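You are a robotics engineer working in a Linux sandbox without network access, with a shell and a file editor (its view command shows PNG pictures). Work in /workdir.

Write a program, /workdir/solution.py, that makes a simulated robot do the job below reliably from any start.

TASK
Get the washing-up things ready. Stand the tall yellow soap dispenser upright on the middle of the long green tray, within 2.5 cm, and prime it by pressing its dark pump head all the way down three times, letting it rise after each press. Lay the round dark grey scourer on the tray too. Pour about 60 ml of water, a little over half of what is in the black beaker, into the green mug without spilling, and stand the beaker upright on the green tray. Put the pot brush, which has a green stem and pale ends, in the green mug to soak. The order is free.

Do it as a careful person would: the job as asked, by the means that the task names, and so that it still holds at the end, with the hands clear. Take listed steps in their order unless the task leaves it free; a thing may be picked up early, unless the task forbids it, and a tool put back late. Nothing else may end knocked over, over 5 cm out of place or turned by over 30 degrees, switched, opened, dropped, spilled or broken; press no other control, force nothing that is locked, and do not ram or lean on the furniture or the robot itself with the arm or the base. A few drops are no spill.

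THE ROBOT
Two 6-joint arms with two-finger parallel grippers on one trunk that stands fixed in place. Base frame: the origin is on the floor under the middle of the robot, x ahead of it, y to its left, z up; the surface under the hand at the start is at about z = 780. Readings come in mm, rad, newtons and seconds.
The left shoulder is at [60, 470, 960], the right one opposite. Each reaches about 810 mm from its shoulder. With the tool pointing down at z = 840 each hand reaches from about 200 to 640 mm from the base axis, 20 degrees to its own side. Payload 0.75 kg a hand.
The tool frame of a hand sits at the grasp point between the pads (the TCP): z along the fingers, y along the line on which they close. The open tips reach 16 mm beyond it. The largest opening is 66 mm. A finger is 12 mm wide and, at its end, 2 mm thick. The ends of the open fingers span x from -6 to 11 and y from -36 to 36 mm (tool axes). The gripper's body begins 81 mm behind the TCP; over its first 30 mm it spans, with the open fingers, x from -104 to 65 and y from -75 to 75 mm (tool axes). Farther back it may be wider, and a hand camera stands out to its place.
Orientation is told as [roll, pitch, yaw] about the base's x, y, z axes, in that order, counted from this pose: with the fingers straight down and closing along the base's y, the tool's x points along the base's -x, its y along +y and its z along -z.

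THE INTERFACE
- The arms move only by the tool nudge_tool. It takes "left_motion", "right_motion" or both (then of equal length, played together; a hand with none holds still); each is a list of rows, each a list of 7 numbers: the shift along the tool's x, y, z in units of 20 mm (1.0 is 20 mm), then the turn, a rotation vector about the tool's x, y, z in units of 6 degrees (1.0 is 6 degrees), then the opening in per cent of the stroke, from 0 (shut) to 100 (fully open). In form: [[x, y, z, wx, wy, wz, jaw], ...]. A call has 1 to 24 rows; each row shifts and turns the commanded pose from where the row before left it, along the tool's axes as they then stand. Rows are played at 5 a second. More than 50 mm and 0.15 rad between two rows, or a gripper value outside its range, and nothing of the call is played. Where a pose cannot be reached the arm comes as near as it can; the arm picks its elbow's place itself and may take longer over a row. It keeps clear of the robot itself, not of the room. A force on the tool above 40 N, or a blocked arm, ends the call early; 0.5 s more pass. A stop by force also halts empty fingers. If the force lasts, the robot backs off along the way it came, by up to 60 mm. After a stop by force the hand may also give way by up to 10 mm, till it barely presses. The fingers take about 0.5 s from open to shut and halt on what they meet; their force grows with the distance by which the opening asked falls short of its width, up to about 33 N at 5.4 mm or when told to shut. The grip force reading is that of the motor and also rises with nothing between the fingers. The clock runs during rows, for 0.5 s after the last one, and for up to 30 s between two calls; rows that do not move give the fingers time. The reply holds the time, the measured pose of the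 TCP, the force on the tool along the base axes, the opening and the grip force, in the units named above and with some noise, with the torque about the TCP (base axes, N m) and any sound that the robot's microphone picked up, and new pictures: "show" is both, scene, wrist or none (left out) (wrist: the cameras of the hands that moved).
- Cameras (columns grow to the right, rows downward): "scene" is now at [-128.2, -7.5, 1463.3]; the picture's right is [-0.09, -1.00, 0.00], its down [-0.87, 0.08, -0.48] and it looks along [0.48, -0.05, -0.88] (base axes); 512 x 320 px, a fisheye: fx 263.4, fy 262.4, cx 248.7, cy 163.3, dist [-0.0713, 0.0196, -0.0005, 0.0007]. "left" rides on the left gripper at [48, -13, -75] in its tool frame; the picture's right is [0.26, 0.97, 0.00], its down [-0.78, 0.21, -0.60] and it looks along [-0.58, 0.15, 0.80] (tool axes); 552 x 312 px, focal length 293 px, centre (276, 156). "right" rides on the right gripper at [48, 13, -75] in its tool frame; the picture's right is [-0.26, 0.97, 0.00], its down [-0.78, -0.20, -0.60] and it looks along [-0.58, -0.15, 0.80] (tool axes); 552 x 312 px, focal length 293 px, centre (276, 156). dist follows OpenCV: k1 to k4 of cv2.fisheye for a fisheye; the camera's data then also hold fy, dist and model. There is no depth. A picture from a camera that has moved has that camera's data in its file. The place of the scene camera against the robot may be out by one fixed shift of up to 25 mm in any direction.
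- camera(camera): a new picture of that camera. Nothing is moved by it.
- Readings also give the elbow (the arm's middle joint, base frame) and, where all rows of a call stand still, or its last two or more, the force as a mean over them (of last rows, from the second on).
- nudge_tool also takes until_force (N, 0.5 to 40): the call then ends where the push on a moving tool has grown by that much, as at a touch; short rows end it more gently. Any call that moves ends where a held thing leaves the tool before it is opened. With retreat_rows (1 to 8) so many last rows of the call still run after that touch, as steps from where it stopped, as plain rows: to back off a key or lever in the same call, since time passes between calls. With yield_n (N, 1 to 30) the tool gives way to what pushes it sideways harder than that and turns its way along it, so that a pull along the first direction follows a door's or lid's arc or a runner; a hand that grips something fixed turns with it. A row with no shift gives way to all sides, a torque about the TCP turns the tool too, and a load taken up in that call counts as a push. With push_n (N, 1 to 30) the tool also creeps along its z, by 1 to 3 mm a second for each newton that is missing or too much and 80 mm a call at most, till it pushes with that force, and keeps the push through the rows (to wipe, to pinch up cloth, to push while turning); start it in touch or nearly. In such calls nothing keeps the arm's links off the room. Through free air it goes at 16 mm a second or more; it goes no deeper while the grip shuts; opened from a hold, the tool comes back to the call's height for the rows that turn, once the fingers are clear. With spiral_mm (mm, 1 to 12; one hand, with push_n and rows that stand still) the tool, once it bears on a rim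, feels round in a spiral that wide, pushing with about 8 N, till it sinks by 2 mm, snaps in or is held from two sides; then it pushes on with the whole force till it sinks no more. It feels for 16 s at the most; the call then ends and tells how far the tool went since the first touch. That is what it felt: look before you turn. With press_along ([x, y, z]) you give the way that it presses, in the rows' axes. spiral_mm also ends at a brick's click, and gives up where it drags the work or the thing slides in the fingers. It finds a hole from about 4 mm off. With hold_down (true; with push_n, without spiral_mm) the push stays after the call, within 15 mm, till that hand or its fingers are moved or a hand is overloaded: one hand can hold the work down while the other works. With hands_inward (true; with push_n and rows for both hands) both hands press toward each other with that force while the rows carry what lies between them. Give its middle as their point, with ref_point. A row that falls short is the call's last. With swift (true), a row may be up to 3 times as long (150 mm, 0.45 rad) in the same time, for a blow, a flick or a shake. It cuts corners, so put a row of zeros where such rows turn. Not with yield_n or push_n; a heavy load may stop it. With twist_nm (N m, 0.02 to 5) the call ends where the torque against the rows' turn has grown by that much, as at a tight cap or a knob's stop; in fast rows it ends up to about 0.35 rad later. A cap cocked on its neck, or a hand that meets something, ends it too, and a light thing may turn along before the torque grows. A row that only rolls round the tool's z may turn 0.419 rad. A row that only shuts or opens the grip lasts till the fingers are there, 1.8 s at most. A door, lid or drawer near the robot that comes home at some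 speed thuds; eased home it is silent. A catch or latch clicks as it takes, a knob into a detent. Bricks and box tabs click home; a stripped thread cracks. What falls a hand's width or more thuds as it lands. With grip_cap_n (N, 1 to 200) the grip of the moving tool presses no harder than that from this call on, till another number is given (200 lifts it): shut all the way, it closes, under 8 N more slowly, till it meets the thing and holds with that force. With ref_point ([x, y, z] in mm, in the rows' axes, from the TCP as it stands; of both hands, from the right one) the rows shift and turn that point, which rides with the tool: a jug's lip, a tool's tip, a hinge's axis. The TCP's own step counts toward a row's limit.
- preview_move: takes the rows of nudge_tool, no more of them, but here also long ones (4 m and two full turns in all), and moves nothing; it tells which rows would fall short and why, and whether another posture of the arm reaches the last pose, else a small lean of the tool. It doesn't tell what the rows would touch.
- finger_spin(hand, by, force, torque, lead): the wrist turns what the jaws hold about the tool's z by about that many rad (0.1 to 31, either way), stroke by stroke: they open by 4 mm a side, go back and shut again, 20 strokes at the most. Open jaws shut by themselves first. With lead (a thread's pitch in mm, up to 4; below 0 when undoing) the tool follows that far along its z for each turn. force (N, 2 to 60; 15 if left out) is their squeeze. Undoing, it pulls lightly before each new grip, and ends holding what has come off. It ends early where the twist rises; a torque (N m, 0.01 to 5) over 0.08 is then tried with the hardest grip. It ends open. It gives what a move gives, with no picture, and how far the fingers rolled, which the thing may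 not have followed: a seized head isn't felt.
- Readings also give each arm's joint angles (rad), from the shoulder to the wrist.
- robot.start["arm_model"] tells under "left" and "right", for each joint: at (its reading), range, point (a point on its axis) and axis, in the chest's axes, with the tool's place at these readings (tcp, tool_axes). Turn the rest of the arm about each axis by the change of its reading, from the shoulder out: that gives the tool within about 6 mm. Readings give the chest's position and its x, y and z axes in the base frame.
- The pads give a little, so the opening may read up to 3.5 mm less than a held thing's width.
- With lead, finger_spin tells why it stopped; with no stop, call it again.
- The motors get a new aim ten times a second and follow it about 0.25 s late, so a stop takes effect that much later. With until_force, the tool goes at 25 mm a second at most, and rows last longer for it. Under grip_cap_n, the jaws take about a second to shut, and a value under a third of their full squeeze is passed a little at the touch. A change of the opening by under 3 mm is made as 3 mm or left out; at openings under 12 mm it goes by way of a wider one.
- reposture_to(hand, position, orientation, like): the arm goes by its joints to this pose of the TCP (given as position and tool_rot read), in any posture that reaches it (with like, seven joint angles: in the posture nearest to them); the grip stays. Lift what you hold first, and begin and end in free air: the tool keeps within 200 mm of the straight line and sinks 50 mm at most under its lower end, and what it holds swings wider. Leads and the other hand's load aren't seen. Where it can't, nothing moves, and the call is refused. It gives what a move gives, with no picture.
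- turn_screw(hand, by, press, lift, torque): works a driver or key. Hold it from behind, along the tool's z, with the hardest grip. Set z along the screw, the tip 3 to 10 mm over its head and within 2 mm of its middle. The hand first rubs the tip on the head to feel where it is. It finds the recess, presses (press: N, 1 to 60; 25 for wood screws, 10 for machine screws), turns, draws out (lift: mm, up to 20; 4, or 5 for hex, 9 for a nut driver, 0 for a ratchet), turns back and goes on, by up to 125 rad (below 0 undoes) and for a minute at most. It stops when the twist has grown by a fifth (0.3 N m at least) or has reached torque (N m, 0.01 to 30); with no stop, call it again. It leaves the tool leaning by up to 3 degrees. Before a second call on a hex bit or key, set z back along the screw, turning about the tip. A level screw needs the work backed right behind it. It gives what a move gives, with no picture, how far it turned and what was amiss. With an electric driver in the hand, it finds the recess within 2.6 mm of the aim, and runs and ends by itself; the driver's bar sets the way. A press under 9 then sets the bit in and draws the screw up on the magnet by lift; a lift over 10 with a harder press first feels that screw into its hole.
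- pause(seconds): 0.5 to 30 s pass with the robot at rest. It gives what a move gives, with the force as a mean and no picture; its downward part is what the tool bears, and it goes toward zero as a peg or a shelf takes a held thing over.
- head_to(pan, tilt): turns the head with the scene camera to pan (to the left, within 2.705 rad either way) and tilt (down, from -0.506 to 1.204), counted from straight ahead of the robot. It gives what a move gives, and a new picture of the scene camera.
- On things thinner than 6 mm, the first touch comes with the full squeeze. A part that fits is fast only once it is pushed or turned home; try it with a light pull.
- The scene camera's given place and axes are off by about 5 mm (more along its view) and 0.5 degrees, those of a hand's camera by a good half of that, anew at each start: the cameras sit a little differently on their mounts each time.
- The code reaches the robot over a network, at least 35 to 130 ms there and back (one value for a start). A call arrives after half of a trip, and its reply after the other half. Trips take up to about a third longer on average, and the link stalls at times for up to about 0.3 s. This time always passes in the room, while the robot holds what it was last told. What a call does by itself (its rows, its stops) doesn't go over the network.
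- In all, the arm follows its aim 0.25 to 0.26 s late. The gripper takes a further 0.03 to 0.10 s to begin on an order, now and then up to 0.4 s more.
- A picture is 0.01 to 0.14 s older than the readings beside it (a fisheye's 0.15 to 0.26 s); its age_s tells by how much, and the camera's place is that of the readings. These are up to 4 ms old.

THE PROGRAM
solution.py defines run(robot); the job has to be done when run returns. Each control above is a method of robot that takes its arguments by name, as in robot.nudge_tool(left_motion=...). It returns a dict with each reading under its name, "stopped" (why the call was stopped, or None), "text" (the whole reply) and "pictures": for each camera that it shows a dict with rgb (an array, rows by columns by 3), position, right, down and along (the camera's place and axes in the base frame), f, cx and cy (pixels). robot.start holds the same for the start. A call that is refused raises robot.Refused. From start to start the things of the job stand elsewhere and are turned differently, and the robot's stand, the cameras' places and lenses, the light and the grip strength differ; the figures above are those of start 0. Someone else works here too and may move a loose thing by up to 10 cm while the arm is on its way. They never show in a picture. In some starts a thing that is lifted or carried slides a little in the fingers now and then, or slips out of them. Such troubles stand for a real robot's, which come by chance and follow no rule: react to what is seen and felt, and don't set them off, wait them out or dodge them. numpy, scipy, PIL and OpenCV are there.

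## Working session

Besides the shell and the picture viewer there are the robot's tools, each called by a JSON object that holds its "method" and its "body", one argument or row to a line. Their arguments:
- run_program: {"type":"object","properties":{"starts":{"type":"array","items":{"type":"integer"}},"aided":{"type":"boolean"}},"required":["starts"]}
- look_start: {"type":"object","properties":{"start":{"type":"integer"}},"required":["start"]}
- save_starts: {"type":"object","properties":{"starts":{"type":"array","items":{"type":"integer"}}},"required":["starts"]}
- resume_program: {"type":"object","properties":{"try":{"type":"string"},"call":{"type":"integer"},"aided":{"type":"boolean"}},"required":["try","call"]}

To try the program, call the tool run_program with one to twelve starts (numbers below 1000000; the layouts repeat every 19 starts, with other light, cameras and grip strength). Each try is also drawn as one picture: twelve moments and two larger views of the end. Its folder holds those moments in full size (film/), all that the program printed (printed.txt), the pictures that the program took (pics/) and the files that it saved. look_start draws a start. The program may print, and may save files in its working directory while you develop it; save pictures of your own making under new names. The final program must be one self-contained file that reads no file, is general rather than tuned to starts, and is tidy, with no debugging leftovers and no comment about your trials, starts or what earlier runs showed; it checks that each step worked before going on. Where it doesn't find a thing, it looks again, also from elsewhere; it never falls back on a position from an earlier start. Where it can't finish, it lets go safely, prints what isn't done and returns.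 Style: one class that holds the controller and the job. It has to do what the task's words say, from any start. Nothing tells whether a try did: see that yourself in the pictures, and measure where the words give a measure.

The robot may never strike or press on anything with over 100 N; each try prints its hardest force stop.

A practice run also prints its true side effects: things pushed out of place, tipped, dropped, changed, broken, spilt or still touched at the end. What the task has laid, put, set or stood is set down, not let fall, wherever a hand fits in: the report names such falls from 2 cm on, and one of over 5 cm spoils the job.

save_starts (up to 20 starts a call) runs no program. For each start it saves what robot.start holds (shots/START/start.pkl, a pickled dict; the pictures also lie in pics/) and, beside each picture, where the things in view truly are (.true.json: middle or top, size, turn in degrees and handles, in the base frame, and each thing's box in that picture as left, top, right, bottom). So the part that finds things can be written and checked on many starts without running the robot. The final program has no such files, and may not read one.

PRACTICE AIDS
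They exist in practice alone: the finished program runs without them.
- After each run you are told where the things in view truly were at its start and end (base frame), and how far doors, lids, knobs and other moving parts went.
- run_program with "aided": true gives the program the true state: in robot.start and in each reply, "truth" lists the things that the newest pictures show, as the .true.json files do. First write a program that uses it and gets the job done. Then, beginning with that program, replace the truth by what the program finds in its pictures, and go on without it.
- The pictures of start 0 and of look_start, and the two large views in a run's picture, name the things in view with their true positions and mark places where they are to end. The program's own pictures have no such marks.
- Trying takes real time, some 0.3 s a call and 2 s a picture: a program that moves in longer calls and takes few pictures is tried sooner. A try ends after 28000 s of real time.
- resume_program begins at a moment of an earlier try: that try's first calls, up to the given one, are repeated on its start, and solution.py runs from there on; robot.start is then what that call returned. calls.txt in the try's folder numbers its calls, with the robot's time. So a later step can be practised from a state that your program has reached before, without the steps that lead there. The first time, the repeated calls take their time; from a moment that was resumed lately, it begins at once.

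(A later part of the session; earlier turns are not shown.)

View /workdir/runs/017_start0/film.png

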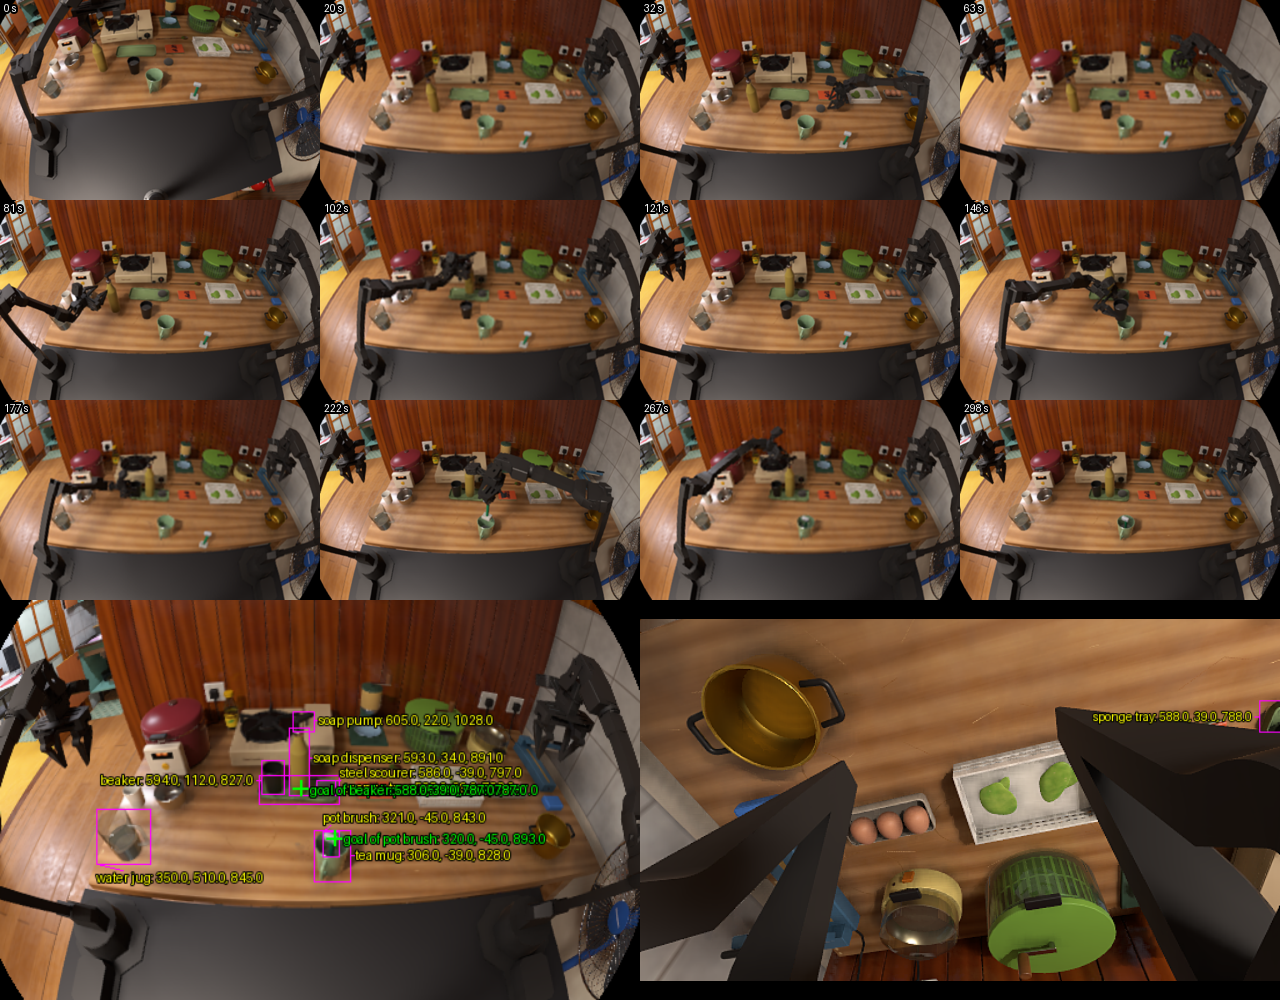

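```bash
cd /workdir; cut -c1-190 runs/017_start0/log.txt
```

```text
  4 look scene tra 0.97/0.9 dis 0.93/1.0 mug 0.78/1.0 bea 0.80/1.0 bru 0.76/1.0 sco 0.90/1.0  | tra[3.9 2.6] dis[-0.6  4.8]
  5  glide l 1 at [ 298.  168. 1132.] miss [-0.6  2.   1. ] q [ 52.   6.  69.  -0. 103.   7.] w 66.0
  6 look left tra 0.97/0.9 dis 0.84/0.7 bea 0.77/1.0 sco 0.94/0.7  | dis[-2.1  4.3] MOVED ['tray [-14.9   5.6  -0.6]', 'dispenser [-12.9   5.7  -0.6]', 'mug [-10.8   5.6  -0.6]', 'beaker [-1
  7  glide l 1 at [ 291.  470. 1179.] miss [ 0.7 -0.2 -1. ] q [ -0. -20.  87.   4. 113.   2.] w 66.0
  8  glide r 1 at [ 298. -166. 1131.] miss [-0.7  0.9  0.1] q [ 52.   6.  69.  -0. 103.   7.] w 66.0
  9 look right tra 0.93/1.0 dis 0.70/0.5 mug 0.45/0.6 bea 0.60/1.0 sco 0.94/1.0  | dis[-0.2  4.6]
 10  glide r 1 at [ 290. -471. 1180.] miss [ 0.3 -0.7  0.1] q [  1. -20.  87.  -2. 110.  -1.] w 66.0
 10 TAKE_STOCK
 11 look scene tra 0.97/0.9 dis 0.93/1.0 mug 0.76/1.0 bea 0.80/1.0 bru 0.81/1.0 sco 0.93/1.0  | dis[-0.1  4.3]
 11 BRING scourer right cost 0.4 dip 58
 12  glide r 1 at [ 443. -112. 1030.] miss [ 2.9 -0.4  1. ] q [45. 27. 59. -3. 81.  4.] w 66.0
 13 look right tra 0.95/0.8 bea 0.49/0.3  | 
 14  glide r 1 at [ 390. -174.  952.] miss [-0.8 -0.8  0.9] q [43. 17. 88. -2. 70.  1.] w 66.0
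 15 look right tra 0.87/0.9 sco 0.93/1.0  | 
 15 PICK_UP scourer right cost 0.4 dip 58
 16  glide r 1 at [ 457. -177.  855.] miss [-1.7 -0.9  0.1] q [ 28.  25. 104.  38.  34. -78.] w 66.0
 17 look scene tra 0.96/0.9 dis 0.93/1.0 mug 0.77/1.0 bea 0.78/1.0 bru 0.80/1.0 sco 0.98/0.7  | 
 18 look right tra 0.69/0.7 dis 0.54/0.6 bea 0.23/0.4 sco 0.38/1.0  | 
 19  glide r 3 at [ 461. -159.  825.] miss [-1.7 -0.7 -1.6] q [ 30.  30. 101.  41.  31. -80.] w 66.0
 20  glide r 1 at [ 462. -157.  826.] miss [-0.6  0.8 -0.5] q [ 30.  30. 101.  41.  31. -81.] w 66.0
 21  glide r 3 at [ 466. -143.  802.] miss [-0.7 -1.   2.4] q [ 32.  34.  98.  43.  29. -82.] w 66.0
 22  jaw r 0 53.0
 23  glide r 4 at [ 468. -140.  849.] miss [1.1 2.3 2. ] q [ 32.  29.  96.  36.  34. -74.] w 53.0
 23 PUT_DOWN right
 24  glide r 1 at [574. -37. 851.] miss [-0.7  1.4 -0.4] q [ 39.  53.  50.   8.  43. -21.] w 53.0
 24 CONFIRM tray right
 25 look scene tra 0.95/0.7 dis 0.91/1.0 mug 0.79/1.0 bea 0.78/1.0 bru 0.80/1.0  | sco[-3.1 -2.5]
 26  glide r 1 at [574. -37. 851.] miss [-0.7  1.4  0.1] q [ 39.  54.  50.   8.  43. -20.] w 53.0
 27  glide r 2 at [575. -41. 833.] miss [ 0.7 -2.7 -1.4] q [ 39.  55.  51.   8.  41. -21.] w 53.0
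 36  sink [3.9, 5.1, 5.6, 1.5, 3.7, 3.7, 2.9, 0.2, 0.1] drift [  3.   -1.4 -26.8] z 3.8 F [-7.7, -6.3, 10.6]
 37 LET_GO right
 38  jaw r 63 62.9
 39  glide r 6 at [555. -72. 861.] miss [ 0.1 -1.1  2.1] q [ 37.  44.  66.   9.  37. -22.] w 62.9
 41  glide r 1 at [ 289. -471. 1178.] miss [-1.4 -0.7 -1.8] q [  1. -21.  88.  -2. 110.  -1.] w 62.9
 42  jaw r 66.0 66.0
 42 TAKE_STOCK
 43 look scene tra 0.94/0.8 dis 0.90/1.0 mug 0.77/1.0 bea 0.78/1.0 bru 0.80/1.0 sco 0.58/1.0  | 
 43 BRING dispenser left cost 0.0 dip 3
 44  glide l 2 at [ 441.  113. 1029.] miss [-0.4 -4.2  0.6] q [42. 26. 59.  3. 83.  6.] w 66.0
 45 look left tra 0.98/0.7 bea 0.82/0.4 sco 0.95/1.0  | 
 46  glide l 2 at [ 388.  258. 1065.] miss [-1.3  1.4  1. ] q [32.  4. 84.  3. 88.  4.] w 66.0
 47 look left tra 0.95/0.4 dis 0.93/1.0  | 
 47 PICK_UP dispenser left cost 0.0 dip 3
 49  glide l 3 at [416. 264. 986.] miss [-1.2  0.1  1.9] q [ 29.   2. 149.   3. -59.   2.] w 66.0
 50 look scene tra 0.95/0.8 dis 0.87/0.7 mug 0.76/1.0 bea 0.80/1.0 bru 0.79/1.0 sco 0.60/1.0  | 
 51 look left   | 
 52  glide l 3 at [445. 249. 980.] miss [-1.6  1.5 -2.3] q [ 29.   7. 143.   3. -57.   1.] w 66.0
 53  glide l 1 at [446. 248. 980.] miss [-0.6  0.3 -2.6] q [ 29.   7. 143.   4. -57.   1.] w 66.0
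 54  glide l 1 at [447. 248. 982.] miss [ 0.4  0.3 -0.8] q [ 29.   6. 143.   3. -57.   1.] w 66.0
 55  glide l 3 at [474. 232. 985.] miss [-0.1 -0.1  3.5] q [ 29.  10. 136.   3. -55.   2.] w 66.0
 56  glide l 1 at [474. 231. 982.] miss [ 0.4 -0.5  0.7] q [ 29.  11. 136.   4. -55.   2.] w 66.0
 57  jaw l 0 22.0
 58  glide l 4 at [ 473.  232. 1019.] miss [-1.6  0.6 -7.1] q [ 29.   3. 134.   4. -45.   2.] w 22.0
 58 PUT_DOWN left
 59  glide l 2 at [ 586.   40. 1021.] miss [ 0.2  0.5 -9.5] q [ 38.  34.  85.   4. -25.   2.] w 22.0
 59 CONFIRM tray left
 60 look scene tra 0.95/0.6 mug 0.77/1.0 bea 0.81/1.0 bru 0.79/1.0 sco 0.66/1.0  | dis[-0.1  3.8]
 61  glide l 1 at [ 585.   38. 1023.] miss [-0.4 -1.3 -7.6] q [ 38.  34.  84.   3. -25.   3.] w 22.0
 62  glide l 1 at [ 586.   39. 1031.] miss [ 0.1 -0.2  0.4] q [ 38.  33.  84.   3. -25.   2.] w 22.0
 63  glide l 2 at [ 586.   39. 1018.] miss [0.6 0.1 4.4] q [ 38.  34.  85.   4. -28.   1.] w 22.0
 74  sink [0.3, 4.3, 4.7, 5.6, 1.7, 3.3, 4.7, 4.7, 2.3, 0.1, 0.1] drift [  1.8   0.7 -31.7] z 4.7 F [2.7, -1.6, 6.4]
 75 LET_GO left
 76  jaw l 66 66.0
 77  glide l 6 at [ 539.   81. 1001.] miss [ 1.7  0.  15.5] q [ 38.  28. 103.   4. -43.   1.] w 66.0
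 79  glide l 1 at [ 288.  471. 1183.] miss [-1.5  1.   2.5] q [ -1. -21.  87.   3. 112.   1.] w 66.0
 79 TAKE_STOCK
 80 look scene tra 0.96/0.6 dis 0.75/1.0 mug 0.76/1.0 bea 0.79/1.0 bru 0.81/1.0 sco 0.65/0.9  | 
 80 BRING beaker left cost 0.3 dip 26
 81  glide l 1 at [ 469.  159. 1054.] miss [ 1.4 -2.8  4.3] q [ 36.  32.  43.   3. 100.   6.] w 66.0
 82 look left tra 0.96/0.6 dis 0.76/1.0 bea 0.63/0.4  | 
 83  glide l 1 at [355.  99. 979.] miss [-1.  -1.3 -1. ] q [50. 22. 75.  3. 80.  5.] w 66.0
 84 look left tra 0.79/0.3 dis 0.54/0.4 mug 0.55/0.3 bea 0.80/1.0 sco 0.43/1.0  | 
 84 water beaker 112.1
 84 PICK_UP beaker left cost 0.3 dip 26
 86  glide l 2 at [433. 115. 849.] miss [-0.3  5.8 -0.4] q [  23.   37.  100.   87.   58. -131.] w 66.0
 87 look scene tra 0.95/0.4 dis 0.82/0.9 mug 0.76/1.0 bea 0.77/0.9 bru 0.80/1.0 sco 0.57/0.9  | 
 88 look left tra!0.57/0.2 bea 0.53/0.7 sco 0.38/0.8  | 
 89  glide l 4 at [431.  80. 835.] miss [ 0.4 -0.5 -0.5] q [  27.   41.   96.   90.   56. -131.] w 66.0
 90  glide l 3 at [427.  52. 823.] miss [-0.6 -0.3  1.1] q [  31.   44.   93.   92.   54. -129.] w 66.0
 91  jaw l 0 54.6
 92  glide l 4 at [427.  51. 862.] miss [-0.6  0.1 -4.6] q [  31.   39.   93.   88.   54. -123.] w 54.6
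 92 POUR left 112.1
 93  glide l 2 at [332. -17. 936.] miss [-0.8  0.9 -3.1] q [  41.   38.   78.   72.   71. -109.] w 54.6
 93 CONFIRM mug left
 94 look scene mug 0.70/0.8 bru 0.82/1.0  | bea[2.  1.7]
 95  glide l 10 at [340.  -3. 927.] miss [-3.1 -0.3 -1.7] q [ 48.  35.  68.  36.  70. -83.] w 54.6
 96  glide l 1 at [342.  -5. 931.] miss [-0.9 -1.8  2.2] q [ 48.  35.  67.  36.  70. -83.] w 54.6
 97  glide l 1 at [341.  -3. 928.] miss [-1.8 -0.3 -1.4] q [ 48.  35.  68.  36.  70. -83.] w 54.6
 98  glide l 1 at [341.  -2. 927.] miss [-1.5  0.9 -2.5] q [ 47.  35.  68.  36.  70. -83.] w 54.6
 99  glide l 1 at [342.  -2. 927.] miss [-0.6  0.3 -1.8] q [ 47.  35.  68.  36.  70. -83.] w 54.6
101  glide l 8 at [335. -18. 953.] miss [2.3 0.2 2.7] q [  41.   37.   76.   72.   72. -107.] w 54.2
101 PUT_DOWN left
103  glide l 2 at [594. 121. 873.] miss [1.7 3.7 1.8] q [  20.   45.   79.   92.   41. -112.] w 54.2
103 CONFIRM tray left
104 look scene tra 0.94/0.5 dis 0.72/0.9 mug 0.76/1.0 bru 0.82/1.0 sco 0.49/0.9  | bea[0.3 0.7]
105  glide l 1 at [595. 118. 873.] miss [2.5 1.1 1.9] q [  20.   45.   78.   92.   41. -111.] w 54.2
106  glide l 1 at [593. 116. 872.] miss [ 0.4 -1.2  0.8] q [  21.   45.   78.   91.   41. -111.] w 54.2
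107  glide l 2 at [590. 116. 851.] miss [-2.3 -1.2 -2.6] q [  21.   48.   78.   92.   41. -113.] w 54.2
116  sink [5.9, 2.1, 4.0, 2.5, 4.5, 5.5, 1.5, 0.4, 0.2] drift [  1.   -1.5 -26.6] z 2.9 F [-17.9, 6.8, 11.6]
117 LET_GO left
118  jaw l 66 66.0
119  glide l 6 at [570. 168. 856.] miss [-1.  -2.3  2.9] q [  15.   42.   90.   95.   46. -121.] w 66.0
121  glide l 2 at [ 287.  468. 1181.] miss [-3.1 -2.4  0.7] q [ -0. -21.  87.   3. 112.   2.] w 66.0
121 TAKE_STOCK
122 look scene tra 0.93/0.5 dis 0.78/0.9 mug 0.75/1.0 bea 0.47/0.9 bru 0.82/1.0 sco 0.57/0.9  | 
123  glide l 1 at [276.  11. 960.] miss [ 4.7 -0.1  0.4] q [64. 30. 66.  3. 82.  3.] w 66.0
124 look left mug 0.78/1.0  | 
125  glide l 1 at [ 288.  470. 1177.] miss [-2.1 -0.  -2.6] q [ -1. -20.  88.   3. 112.   2.] w 66.0
125 water mug 56.7
125 BRING brush right cost 0.0 dip 80
126  glide r 1 at [ 224. -136. 1049.] miss [ 0.2 -0.6 -0.8] q [65.  1. 91. -3. 83.  4.] w 66.0
127 look right tra 0.71/0.3 dis 0.82/0.4 mug 0.54/1.0 bea 0.52/0.9  | 
128  glide r 1 at [ 167. -279.  997.] miss [0.3 3.5 0.2] q [ 62. -27. 128.  -2.  74.   5.] w 66.0
129 look right tra 0.71/0.6 dis!0.11/0.2 mug 0.53/1.0 bea!0.00/0.2 bru 0.71/1.0 sco 0.49/0.9  | 
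129 PICK_UP brush right cost 0.0 dip 80
130  glide r 1 at [ 226. -241.  955.] miss [-1.8 -3.1 -1.3] q [ 54. -17. 129.   1.  56. -17.] w 66.0
131 look scene tra 0.92/0.5 dis 0.78/0.9 mug 0.76/1.0 bea 0.52/0.9 bru 0.86/0.8 sco 0.57/0.9  | 
132 look right tra 0.80/0.3 dis 0.47/0.3 mug 0.47/1.0 bea 0.52/0.4 bru 0.70/0.7  | 
133  glide r 3 at [ 230. -234.  925.] miss [ 0.2 -1.5  0.5] q [ 54. -12. 131.   1.  49. -17.] w 66.0
134  glide r 1 at [ 229. -232.  923.] miss [-0.6 -0.2 -1. ] q [ 54. -12. 131.   1.  49. -17.] w 66.0
135  glide r 3 at [ 230. -226.  893.] miss [-1.4  1.1  0.5] q [ 54.  -7. 133.   1.  42. -18.] w 66.0
136  jaw r 0 14.9
137  glide r 4 at [ 230. -227.  940.] miss [-0.2 -0.9  3. ] q [ 54. -13. 129.   1.  52. -17.] w 14.9
137 PUT_DOWN right
138  glide r 2 at [ 316.  -45. 1013.] miss [ 0.3 -2.  -2.2] q [60. 21. 71. -2. 76. -2.] w 14.9
138 CONFIRM mug right
139 look scene tra!0.61/0.2 dis 0.60/0.4 mug 0.69/0.7 bea 0.49/0.9  | bru[-2.1  0.2]
140  glide r 1 at [ 317.  -43. 1015.] miss [ 1.3 -0.1 -1.1] q [60. 21. 71. -2. 76. -1.] w 14.9
141  glide r 8 at [315. -43. 923.] miss [-0.5  0.1 -0.6] q [60. 24. 83. -3. 60. -1.] w 14.9
150  sink [4.7, 3.6, 4.0, 4.2, 4.3, 3.0, 2.9, 0.1, 0.1] drift [ -0.3   1.2 -27. ] z 4.5 F [-3.0, -2.7, 13.1]
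151 LET_GO right
152  jaw r 40 40.0
153  glide r 6 at [309. -50. 964.] miss [0.5 2.5 6.9] q [61. 20. 82. -3. 66. -1.] w 40.0
154  glide r 1 at [ 289. -472. 1183.] miss [-1.4 -1.7  3.5] q [  1. -20.  86.  -2. 111.  -1.] w 40.0
155  jaw r 66.0 66.0
155 TAKE_STOCK
156 look scene tra 0.93/0.5 dis 0.76/1.0 mug 0.68/0.8 bea 0.54/0.9 bru 0.69/0.6 sco 0.59/0.9  | 
156 PRIME
157  glide l 1 at [ 443.  123. 1079.] miss [ 1.   2.3 -1. ] q [41. 20. 61.  2. 80.  5.] w 66.0
158 look left tra 0.96/0.5 dis 0.65/1.0 bea 0.41/1.0 sco 0.97/0.9  | 
159  jaw l 0 0.0
160  glide l 1 at [ 586.   45. 1085.] miss [-0.9  1.6  2.2] q [ 30.  37.  47.  39.  48. -42.] w 0.0
160 CONFIRM dispenser left
161 look scene tra 0.92/0.5 dis 0.74/0.9 mug 0.68/0.8 bea 0.40/0.9 bru 0.70/0.6 sco 0.59/0.9  | 
161 PRESS left
162  glide l 2 at [ 588.   45. 1062.] miss [ 1.   1.1 -0.7] q [ 30.  37.  51.  41.  45. -46.] w 0.0
171  sink [6.5, 6.3, 4.9, 5.7, 1.1, 0.3, 0.3, 0.2, 0.1] drift [  4.1  -4.7 -25.3] z  F [9.5, -5.5, 24.0]
172  glide l 4 at [ 588.   43. 1080.] miss [ 1.7 -0.8  4. ] q [ 30.  38.  47.  40.  47. -43.] w 0.0
172 PRESS left
173  glide l 2 at [ 587.   43. 1065.] miss [ 0.1 -0.4  2.5] q [ 30.  37.  50.  41.  46. -45.] w 0.0
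174  glide l 1 at [ 587.   44. 1062.] miss [-0.1  0.2  0.1] q [ 30.  37.  51.  42.  45. -46.] w 0.0
183  sink [6.9, 3.4, 4.1, 3.2, 8.0, 0.0, 0.5, 0.1, 0.3] drift [  4.6  -2.4 -26.4] z  F [16.5, -9.7, 26.2]
184  glide l 4 at [ 588.   43. 1079.] miss [ 1.9 -0.8  2.4] q [ 30.  37.  48.  40.  47. -44.] w 0.0
184 PRESS left
185  glide l 2 at [ 587.   42. 1060.] miss [ 0.9 -1.6 -2.8] q [ 30.  38.  50.  41.  45. -45.] w 0.0
186  glide l 1 at [ 585.   43. 1064.] miss [-1.3 -0.4  1.6] q [ 30.  37.  51.  42.  45. -46.] w 0.0
187  glide l 1 at [ 586.   44. 1064.] miss [-0.4  0.8  1.6] q [ 30.  37.  51.  42.  45. -46.] w 0.0
196  sink [10.6, 5.3, 4.2, 6.6, 0.3, 0.2, 0.1, 0.4, 0.4] drift [  3.5  -1.6 -28.1] z  F [20.0, -11.0, 26.2]
197  glide l 4 at [ 587.   42. 1080.] miss [ 0.2 -1.9  3.3] q [ 31.  37.  47.  40.  47. -43.] w 0.0
198  glide l 1 at [ 288.  471. 1176.] miss [-2.5  0.7 -4.4] q [ -1. -21.  88.   3. 112.   1.] w 0.0
199  jaw l 66.0 66.0
199 TAKE_STOCK
200 look scene tra 0.93/0.5 dis 0.77/0.9 mug 0.67/0.8 bea 0.43/0.9 bru 0.70/0.6 sco 0.59/0.9  | 
```

```bash
cd /workdir && wc -l src/*.py && cat dev/build.sh
```

```text
   61 src/p1_head.py
  100 src/p2_geom.py
  192 src/p3_shapes.py
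   40 src/p3b_class.py
  336 src/p4_see.py
  142 src/p5_move.py
  218 src/p6_plan.py
  284 src/p7_job.py
 1373 total
#!/bin/bash
# build.sh [harness files...]  -> solution.py
cd /workdir; cat src/p*.py "$@" > solution.py; python -m py_compile solution.py && wc -l solution.py
```

```bash
cd /workdir && cat src/p1_head.py src/p2_geom.py src/p3_shapes.py src/p3b_class.py
```

```text
"""Get the washing-up things ready.

The places of the things and the errors of the cameras and joints are kept in one Kalman filter,
which is fed by fitting the things' outlines to every picture. Grasps, set-downs and the pour are
chosen from many candidates by reach and clearance, and are played as joint paths that allow for
the joints' sag and friction. Lengths are in mm and angles in rad.
"""
import itertools
from types import SimpleNamespace

import cv2
import numpy as np
from scipy import ndimage
from scipy.sparse import csgraph
from scipy.spatial.transform import Rotation

X, Y, Z = range(3)
DEG = np.pi / 180

# The robot.
HANDS = ("left", "right")
SIDE = {"left": 1, "right": -1}
OTHER = {"left": "right", "right": "left"}
SHOULDER = {"left": np.array([60.0, 470, 960]), "right": np.array([60.0, -470, 960])}
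UPPER_ARM, FOREARM, HAND, ELBOW_SET = 305.9, 300.0, 199.7, 0.1967
JOINT_LOW = np.array([-3.054, -1.815, 0.035, -3.054, -1.833, -3.054])
JOINT_HIGH = np.array([3.054, 1.222, 3.107, 3.054, 2.199, 3.054])
FRICTION = np.array([0.2, 0.4, 0.5, 0.2, 0.28, 0.25]) * DEG
FRICTION_BY_REACH = np.array([0, 0.74, 0, 0, 0, 0]) * DEG / 500
SAG_BY_REACH = np.array([0, 1.42, 0.37, 0, 0, 0]) * DEG / 500
TRIM_RANGE = np.array([[[-3], [-0.3]], [[3], [1.5]]]) * DEG  # of the sag and the friction learnt on the way
OPENING = 66.0
HEAD_TILT = 0.82
EYE = np.array([48.0, -13, -75])  # the left hand's camera, in the tool frame
TIP = np.array([6.0, 0, 16])  # the lower edge of the shut fingertips, in the tool frame
# Balls (x, y, z, radius) in the tool frame that cover the open fingers and the rest of the hand.
FINGER_BALLS = np.array([(x, side * y, z, r) for side in (-1, 1) for x, y, z, r in
                         [(2, 36, 10, 6), (2, 39, -8, 9), (0, 44, -30, 14), (0, 48, -58, 21)]])
HAND_BALLS = np.array([(0, y, -95, 20) for y in (-58, -30, 0, 30, 58)]
                      + [(-82, 0, -104, 27), (-48, 0, -108, 29), (46, -12, -92, 20), (46, 12, -92, 20),
                         (0, 0, -128, 42), (0, 0, -165, 40), (0, 0, -200, 38)])
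# What the open fingers hide from the left hand's camera, in units of its focal length.
FINGER_OUTLINES = [np.array([(-1.2, -0.27), (-0.29, -0.345), (-0.29, -0.16), (-0.89, 0.8), (-1.2, 0.8)]),
                   np.array([(0.31, -0.19), (1.2, 0.26), (1.2, 0.8), (0.37, 0.8), (0.235, -0.05)])]

# The table and the things on it.
TABLE = 780.0
WORK_AREA = (200, 720, -570, 480)  # least and most x, least and most y
FLOOR = 4.0  # the thickness of the tray's, the mug's and the beaker's floor
# The colours of things against the table's wood, as mixtures of normal distributions:
# weight, then the middle and the spread of (redness, greenness, lightness).
COLOURS = {
    "wood": [(0.5, (0.03, 0, -0.12), (0.04, 0.05, 0.22)), (0.5, (-0.02, 0.02, 0.17), (0.04, 0.05, 0.13))],
    "other": [(1.0, (-0.1, 0, -0.3), (0.4, 0.4, 0.8))],
    "yellow": [(0.6, (-0.11, 0.44, -0.1), (0.04, 0.08, 0.2)), (0.4, (-0.05, 0.32, -0.45), (0.06, 0.11, 0.27))],
    "green": [(0.65, (-0.45, 0.51, 0.02), (0.06, 0.05, 0.2)), (0.35, (-0.39, 0.43, -0.25), (0.12, 0.15, 0.45))],
    "black": [(0.85, (-0.12, -0.07, -1.15), (0.11, 0.08, 0.45)), (0.15, (-0.27, -0.06, -0.52), (0.03, 0.04, 0.15))],
    "grey": [(0.8, (-0.26, -0.02, -0.43), (0.03, 0.03, 0.15)), (0.2, (-0.18, -0.05, -0.55), (0.05, 0.03, 0.2))],
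    "pale": [(0.75, (-0.3, -0.02, 0.48), (0.03, 0.04, 0.15)), (0.25, (-0.21, -0.04, 0.12), (0.06, 0.04, 0.22))],
    "stem": [(0.6, (-0.73, 0.91, -0.4), (0.15, 0.2, 0.25)), (0.4, (-1.06, 1.33, -0.4), (0.2, 0.25, 0.2))],
}


def turn(axis, angle):
    """Homogeneous rotations about a coordinate axis."""
    angle = np.asarray(angle, float)
    out = np.zeros(angle.shape + (4, 4)) + np.eye(4)
    i, j = (axis + 1) % 3, (axis + 2) % 3
    out[..., i, i] = out[..., j, j] = np.cos(angle)
    out[..., j, i] = np.sin(angle)
    out[..., i, j] = -np.sin(angle)
    return out


def shift(x, y=None, z=None):
    """Homogeneous translations, from vectors or from their three components."""
    offset = np.asarray(x, float) if y is None else np.stack(np.broadcast_arrays(x, y, z), -1)
    out = np.zeros(offset.shape[:-1] + (4, 4)) + np.eye(4)
    out[..., :3, 3] = offset
    return out


def from_vector(vector):
    """Poses from (shift, rotation vector)."""
    out = shift(vector[..., :3])
    out[..., :3, :3] = Rotation.from_rotvec(vector[..., 3:]).as_matrix()
    return out


def to_vector(pose):
    return np.concatenate([pose[..., :3, 3], Rotation.from_matrix(pose[..., :3, :3]).as_rotvec()], -1)


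def place_of(pose):
    return pose[..., :3, 3]


def transform(pose, points):
    return points @ np.swapaxes(pose[..., :3, :3], -1, -2) + pose[..., None, :3, 3]


def unit(vector):
    return vector / (np.linalg.norm(vector, axis=-1, keepdims=True) + 1e-9)


def excess(value, limit, scale):
    """Squared overshoot of a limit, in units of scale."""
    return (np.maximum(value - limit, 0) / scale) ** 2


def aimed(point, azimuth, dip):
    """Tool poses at point that close level and point along azimuth, dip below the horizon."""
    return shift(point) @ turn(Z, azimuth) @ turn(Y, np.pi / 2 + np.asarray(dip))


def bearing(hand, point):
    offset = point - SHOULDER[hand]
    return np.arctan2(offset[..., Y], offset[..., X])


def links(hand, joints):
    """Poses of the elbow, the wrist and the tool."""
    q, sign = np.moveaxis(joints, -1, 0), -SIDE[hand]
    elbow = shift(SHOULDER[hand]) @ turn(Z, sign * q[0]) @ turn(Y, q[1] + ELBOW_SET) @ shift(0, 0, UPPER_ARM)
    wrist = elbow @ turn(Y, q[2] - ELBOW_SET) @ shift(0, 0, FOREARM)
    return elbow, wrist, wrist @ turn(Z, sign * q[3]) @ turn(Y, q[4]) @ turn(Z, sign * q[5]) @ shift(0, 0, HAND)


def forward(hand, joints):
    return links(hand, joints)[2]


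def inverse(hand, tool, bend):
    """Joint angles for tool poses, with the wrist bent one way or the other (+1, -1); NaN if too far."""
    wrist = place_of(tool) - HAND * tool[..., :3, Z] - SHOULDER[hand]
    span = np.linalg.norm(wrist, axis=-1)
    waist = np.arctan2(wrist[..., Y], wrist[..., X])
    with np.errstate(invalid="ignore"):
        lean = np.arccos(wrist[..., Z] / span)
        upper = lean - np.arccos((UPPER_ARM ** 2 + span ** 2 - FOREARM ** 2) / (2 * UPPER_ARM * span))
        fore = lean + np.arccos((FOREARM ** 2 + span ** 2 - UPPER_ARM ** 2) / (2 * FOREARM * span))
    rest = turn(Y, -fore) @ turn(Z, -waist) @ tool
    sign = -SIDE[hand]
    return np.stack(np.broadcast_arrays(
        sign * waist, upper - ELBOW_SET, fore - upper + ELBOW_SET,
        sign * np.arctan2(bend * rest[..., 1, 2], bend * rest[..., 0, 2]),
        bend * np.arccos(np.clip(rest[..., 2, 2], -1, 1)),
        sign * np.arctan2(bend * rest[..., 2, 1], -bend * rest[..., 2, 0])), -1)


def between(start, end, spacing=12.0):
    """Poses along the straight way from start (left out) to end."""
    step = to_vector(np.linalg.inv(start) @ end)
    count = int(max(np.linalg.norm(step[:3]) / spacing, np.linalg.norm(step[3:]) / 0.06)) + 1
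    return start @ from_vector(np.outer(np.arange(1, count + 1) / count, step))


def refine(path, spacing):
    """A joint path with points put in, so that no joint steps farther than spacing."""
    pieces = [np.linspace(a, b, int(np.abs(b - a).max() / spacing) + 2)[1:] for a, b in zip(path, path[1:])]
    return np.vstack([path[:1], *pieces])


def lathe(*rings):
    """Points on a round body, from rings (radius, height)."""
    angles = np.linspace(0, 2 * np.pi, 48, endpoint=False)
    return np.array([(r * np.cos(a), r * np.sin(a), z) for r, z in rings for a in angles])


def slab(*layers, middle=0.0):
    """Points on a block, from layers (half length, half width, corner radius, height)."""
    return np.array([(middle + sx * (x - r + r * np.cos(a)), sy * (y - r + r * np.sin(a)), z)
                     for x, y, r, z in layers for sx in (-1, 1) for sy in (-1, 1)
                     for a in np.linspace(0, np.pi / 2, 5)])


def bar(half_length, half_width, bottom, top, middle=0.0):
    """Points on a level bar with rounded edges."""
    return slab(*[(half_length - inset, half_width - inset, 3.5 - inset, z) for inset, z in
                  [(3, bottom), (0, bottom + 3), (0, top - 3), (3, top)]], middle=middle)


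def part(points, colour, use="find, fit"):
    """A convex part; its outline serves to "find" the thing, to "fit" it finely, or to tell its "turn"."""
    return SimpleNamespace(points=points, colour=colour, use=use)


# Each thing's parts, in a frame at the middle of its foot.
PARTS = {
    "tray": [part(slab((118, 43, 16.7, 0), (120, 47.5, 20.7, 16)), "green", "find, fit, turn")],
    "dispenser": [part(lathe((27.1, 0), (27.1, 148.6), (11.8, 192.4)), "yellow"),
                  part(lathe((11.8, 192.4), (12.5, 215)), None),
                  part(bar(30.5, 9.5, 239.5, 251, middle=17.5), "black", "turn")],
    "mug": [part(lathe((31.7, 0), (39.8, 95)), "green"),
            part(slab((17, 4.5, 2, 70), (17, 4.5, 2, 79), middle=51), "green", "turn"),
            part(slab((4, 4.5, 2, 28), (4, 4.5, 2, 72), middle=64), "green", "turn")],
    "beaker": [part(lathe((25.2, 0), (31.8, 85)), "black")],
    "brush": [part(slab((18, 10.5, 3, 0), (19.2, 15, 3, 7), (19.2, 15, 3, 15), (17, 14, 3, 17.5)), "pale", "find, fit, turn"),
              part(lathe((5.9, 18.4), (6.5, 103)), "stem", "find"),
              part(bar(18, 7.2, 103, 118), "pale", "find, turn")],
    "scourer": [part(lathe((20.3, 0), (26.6, 8), (26.6, 18), (15.5, 26)), "grey")],
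}
HEIGHT = {name: max(piece.points[:, Z].max() for piece in parts) for name, parts in PARTS.items()}
# Upright cylinders (x, radius, bottom, top) that cover each thing.
COLUMNS = {
    "tray": [],
    "dispenser": [(0, 28, 0, 165), (0, 20, 165, 190), (0, 13, 190, 251), (20, 12, 239, 251), (38, 12, 239, 251)],
    "mug": [(0, 40, 0, 95), (55, 15, 20, 82)],
    "beaker": [(0, 32, 0, 85)],
    "brush": [(0, 25, 0, 19), (0, 7, 19, 103), (0, 21, 103, 118)],
    "scourer": [(0, 27, 0, 26)],
}
# The inside of the vessels: the radius at the table's height and at the rim.
INSIDE = {"beaker": (22.8, 29.4), "mug": (29.2, 37.3)}
# How the water differs from a vessel's wall in (redness, greenness, lightness).
WATER_SHADE = {"beaker": (0, 0, 1), "mug": (0.5, -1, 0)}

# How things are held: the height of the fingers' aim and how far the TCP stays short of it,
# the dips of the tool that will do, the opening that is read in the hold, and that for letting go.
GRASPS = {
    "dispenser": SimpleNamespace(height=202, short=-2, dips=np.array([3, 9, 15, 21]) * DEG, width=22.3, free=66),
    "beaker": SimpleNamespace(height=42, short=0, dips=np.array([26, 33, 40, 47, 54]) * DEG, width=53.5, free=66),
    "brush": SimpleNamespace(height=110, short=3, dips=np.array([35, 50, 65, 80]) * DEG, width=14.9, free=40),
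    "scourer": SimpleNamespace(height=14, short=8, dips=np.array([32, 40, 48, 58, 70, 82]) * DEG, width=53, free=63),
}
AZIMUTHS = np.arange(-72, 73, 12) * DEG  # of the tool, counted from the line from the shoulder
STAND_OFF = 65.0
LIFT = 45.0
TRAY_HALF = np.array([120, 47.5])
TRAY_END = 77.0  # from the tray's middle to the places of the beaker and the scourer
HOPELESS = 20.0  # the cost from which a plan is not tried
PORTION = 60.0
POUR_GAP = 11.0
POUR_LEAD = 6 * DEG  # how far a brisk pour tips beyond the tilt that would leave the rest in the beaker
POUR_SIDES = np.arange(-75, 76, 25) * DEG
PUMP_TRAVEL = 14.0
PRESSES = 3
MOST_ROUNDS = 16

# What the filter estimates, and how far each may be out at first.
DOUBT = {
    "scene": [15, 15, 15] + [0.6 * DEG] * 3,
    **{hand: [2, 2, 2.5] + [0.4 * DEG] * 3 for hand in HANDS},
    **{hand + " joints": np.array([1.5, 1.3, 1.6, 2.5, 2.5, 2.5]) * DEG for hand in HANDS},
    "picture": [0.7, 0.7, 0.7] + [0.15 * DEG] * 3,
    "table": [3],
    **{name: [40, 40, 0.3] for name in PARTS},
}
ENDS = np.cumsum([len(spread) for spread in DOUBT.values()])
SLOT = {key: slice(end - len(DOUBT[key]), end) for key, end in zip(DOUBT, ENDS)}


def inner_radius(vessel, height):
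    return np.interp(height, (0, HEIGHT[vessel]), INSIDE[vessel])


def volume(vessel, level):
    """The water in an upright vessel, in ml."""
    low, high = inner_radius(vessel, FLOOR), inner_radius(vessel, level)
    return np.pi * (level - FLOOR) * (low * low + low * high + high * high) / 3000


def brim_tilt(millilitres):
    """The tilt at which the beaker holds just so much."""
    tilts = np.linspace(90, 0, 46)[:, None] * DEG
    heights = np.linspace(FLOOR, HEIGHT["beaker"], 81)
    radii = inner_radius("beaker", heights)
    shore = np.clip((radii[-1] - (heights[-1] - heights) / np.tan(tilts + 1e-6)) / radii, -1, 1)
    wet = radii ** 2 * (np.arccos(shore) - shore * np.sqrt(1 - shore ** 2))
    return np.interp(millilitres, wet.mean(1) * np.ptp(heights) / 1000, tilts[:, 0])


def pouring(mug, heading, tilt, gap):
    """Poses of the beaker, tipped toward heading, with its lip over the mug and its wall gap above the rim."""
    slope = 85.6 * DEG - tilt
    height = np.minimum(42 * np.tan(slope), HEIGHT["beaker"] * np.sin(slope)) + gap / np.maximum(np.cos(slope), 0.5)
    return (shift(mug) @ shift(0, 0, HEIGHT["mug"] + height) @ turn(Z, heading) @ turn(Y, tilt)
            @ shift(-31, 0, -HEIGHT["beaker"]))


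def holds_on(name):
    """Tool poses on a thing, one for each dip, in a frame at its foot whose x is the tool's azimuth."""
    grasp = GRASPS[name]
    return aimed([0, 0, grasp.height], 0, grasp.dips) @ shift(0, 0, -grasp.short)


def beyond_rim(tray, points):
    """How far outside the tray's rim points lie, seen from above; negative inside."""
    over = np.abs(transform(np.linalg.inv(tray), points)[..., :2]) - TRAY_HALF
    return np.linalg.norm(np.maximum(over, 0), axis=-1) + np.minimum(over.max(-1), 0)


def nearness(gap):
    """A cost that sets in as a gap narrows, and rises steeply once it is gone."""
    return excess(-gap, -25, 25) + excess(-gap, 0, 4)


def project(view, camera, points):
    """The pixels and depths of points, seen from a camera pose."""
    local = (points - camera[..., None, :3, 3]) @ camera[..., :3, :3]
    depth = local[..., Z]
    flat = local[..., :2] / np.maximum(depth, 1)[..., None]
    if view.fisheye is not None:
        radius = np.hypot(flat[..., :1], flat[..., 1:]) + 1e-9
        angle = np.arctan(radius)
        flat = flat * (angle * np.polyval([*view.fisheye[::-1], 1], angle * angle) / radius)
    return flat * view.focal + view.centre, depth


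def pick(image, pixels):
    """The image's values at the nearest pixels; beyond the border, the border's."""
    columns = np.clip(pixels[..., 0] + 0.5, 0, image.shape[1] - 1).astype(int)
    rows = np.clip(pixels[..., 1] + 0.5, 0, image.shape[0] - 1).astype(int)
    return image[rows, columns]


def profile(image, pixels, normals, offsets):
    """The image's values along the normals through pixels, smoothed sideways."""
    total = 0
    for side in (-1, 0, 1):
        grid = (pixels + side * normals[:, ::-1] * [1, -1])[:, None] + normals[:, None] * offsets[:, None]
        total = total + cv2.remap(image, grid.astype(np.float32), None, cv2.INTER_LINEAR,
                                  borderMode=cv2.BORDER_REPLICATE)
    return total / 3


def hull_of(camera, points):
    """The corners of a convex body's outline, in order; None if it is not all ahead of the camera."""
    local = (points - place_of(camera)) @ camera[:3, :3]
    if local[:, Z].min() < 10:
        return None
    return points[cv2.convexHull(np.float32(1000 * local[:, :2] / local[:, 2:]), returnPoints=False)[:, 0]]


def rim_points(camera, corners, spacing):
    """Points spaced along an outline as it is seen (in rad), with its outward normals."""
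    rays = corners - place_of(camera)
    ranges = np.linalg.norm(rays, axis=1)
    onward = np.roll(rays, -1, 0)
    lengths = np.linalg.norm(unit(onward) - unit(rays), axis=1) + 1e-9
    starts = np.cumsum(lengths) - lengths
    count = int(lengths.sum() / spacing) + 3
    marks = (np.arange(count) + 0.5) * lengths.sum() / count
    side = np.searchsorted(starts, marks) - 1
    share = (marks - starts[side]) / lengths[side]
    share = share * ranges[side] / (share * ranges[side] + (1 - share) * np.roll(ranges, -1)[side])
    return corners[side] + share[:, None] * (onward - rays)[side], unit(np.cross(onward, rays))[side]


def within(camera, corners, points):
    """Whether points are seen inside an outline."""
    rays = corners - place_of(camera)
    return np.all(unit(points - place_of(camera)) @ unit(np.cross(np.roll(rays, -1, 0), rays)).T < 0.004, 1)


TURNS = np.arange(36) * 10 * DEG
RELIEF_STEP = 12.0
RELIEF_LEVELS = np.arange(15) * RELIEF_STEP
RELIEF_GRID = np.arange(204, 900, RELIEF_STEP), np.arange(-660, 661, RELIEF_STEP)


class Setback(Exception):
    """A step did not work; the job looks again and goes on from what it then finds."""


class WashingUp:
    """The controller and the job."""

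    def __init__(self, robot):
        self.robot, self.readings = robot, robot.start
        self.state = np.zeros(ENDS[-1])
        self.doubt = np.diag(np.concatenate(list(DOUBT.values())) ** 2)
        self.things = {name: SimpleNamespace(found=False, hand=None, grip=None, lift=0.0, votes=None)
                       for name in PARTS}
        self.arms = {hand: SimpleNamespace(command=None, sliding=np.zeros(6), trim=np.zeros((2, 6)), jaw=100.0,
                                           seen_from=np.zeros(6)) for hand in HANDS}
        self.wood = {}
        self.cells = np.array([(x, y, TABLE) for x in RELIEF_GRID[X] for y in RELIEF_GRID[Y]])
        self.clear = np.zeros((len(RELIEF_LEVELS), len(self.cells)), bool)
        self.blocked = self.clear.copy()
        self.relief = np.where((self.cells[:, X] < 600) & (np.abs(self.cells[:, Y]) < 450), 0.0, 1.0)
        self.room = None
        self.in_mug, self.gauged, self.pours, self.presses = 0.0, True, 0, 0

    def balls(self, hand, joints):
        """Centres and radii of balls that cover the fingers, the hand and the arm."""
        elbow, wrist, tool = links(hand, joints + self.joint_errors(hand))
        shares = np.linspace(0, 1, 7)[1:, None]
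        elbow, wrist = place_of(elbow)[..., None, :], place_of(wrist)[..., None, :]
        on_hand = np.vstack([FINGER_BALLS, HAND_BALLS])
        centres = [transform(tool, on_hand[:, :3]), wrist + shares * (elbow - wrist),
                   elbow + shares[:3] * (SHOULDER[hand] - elbow)]
        return np.concatenate(centres, -2), np.r_[on_hand[:, 3], [36] * 9]
```

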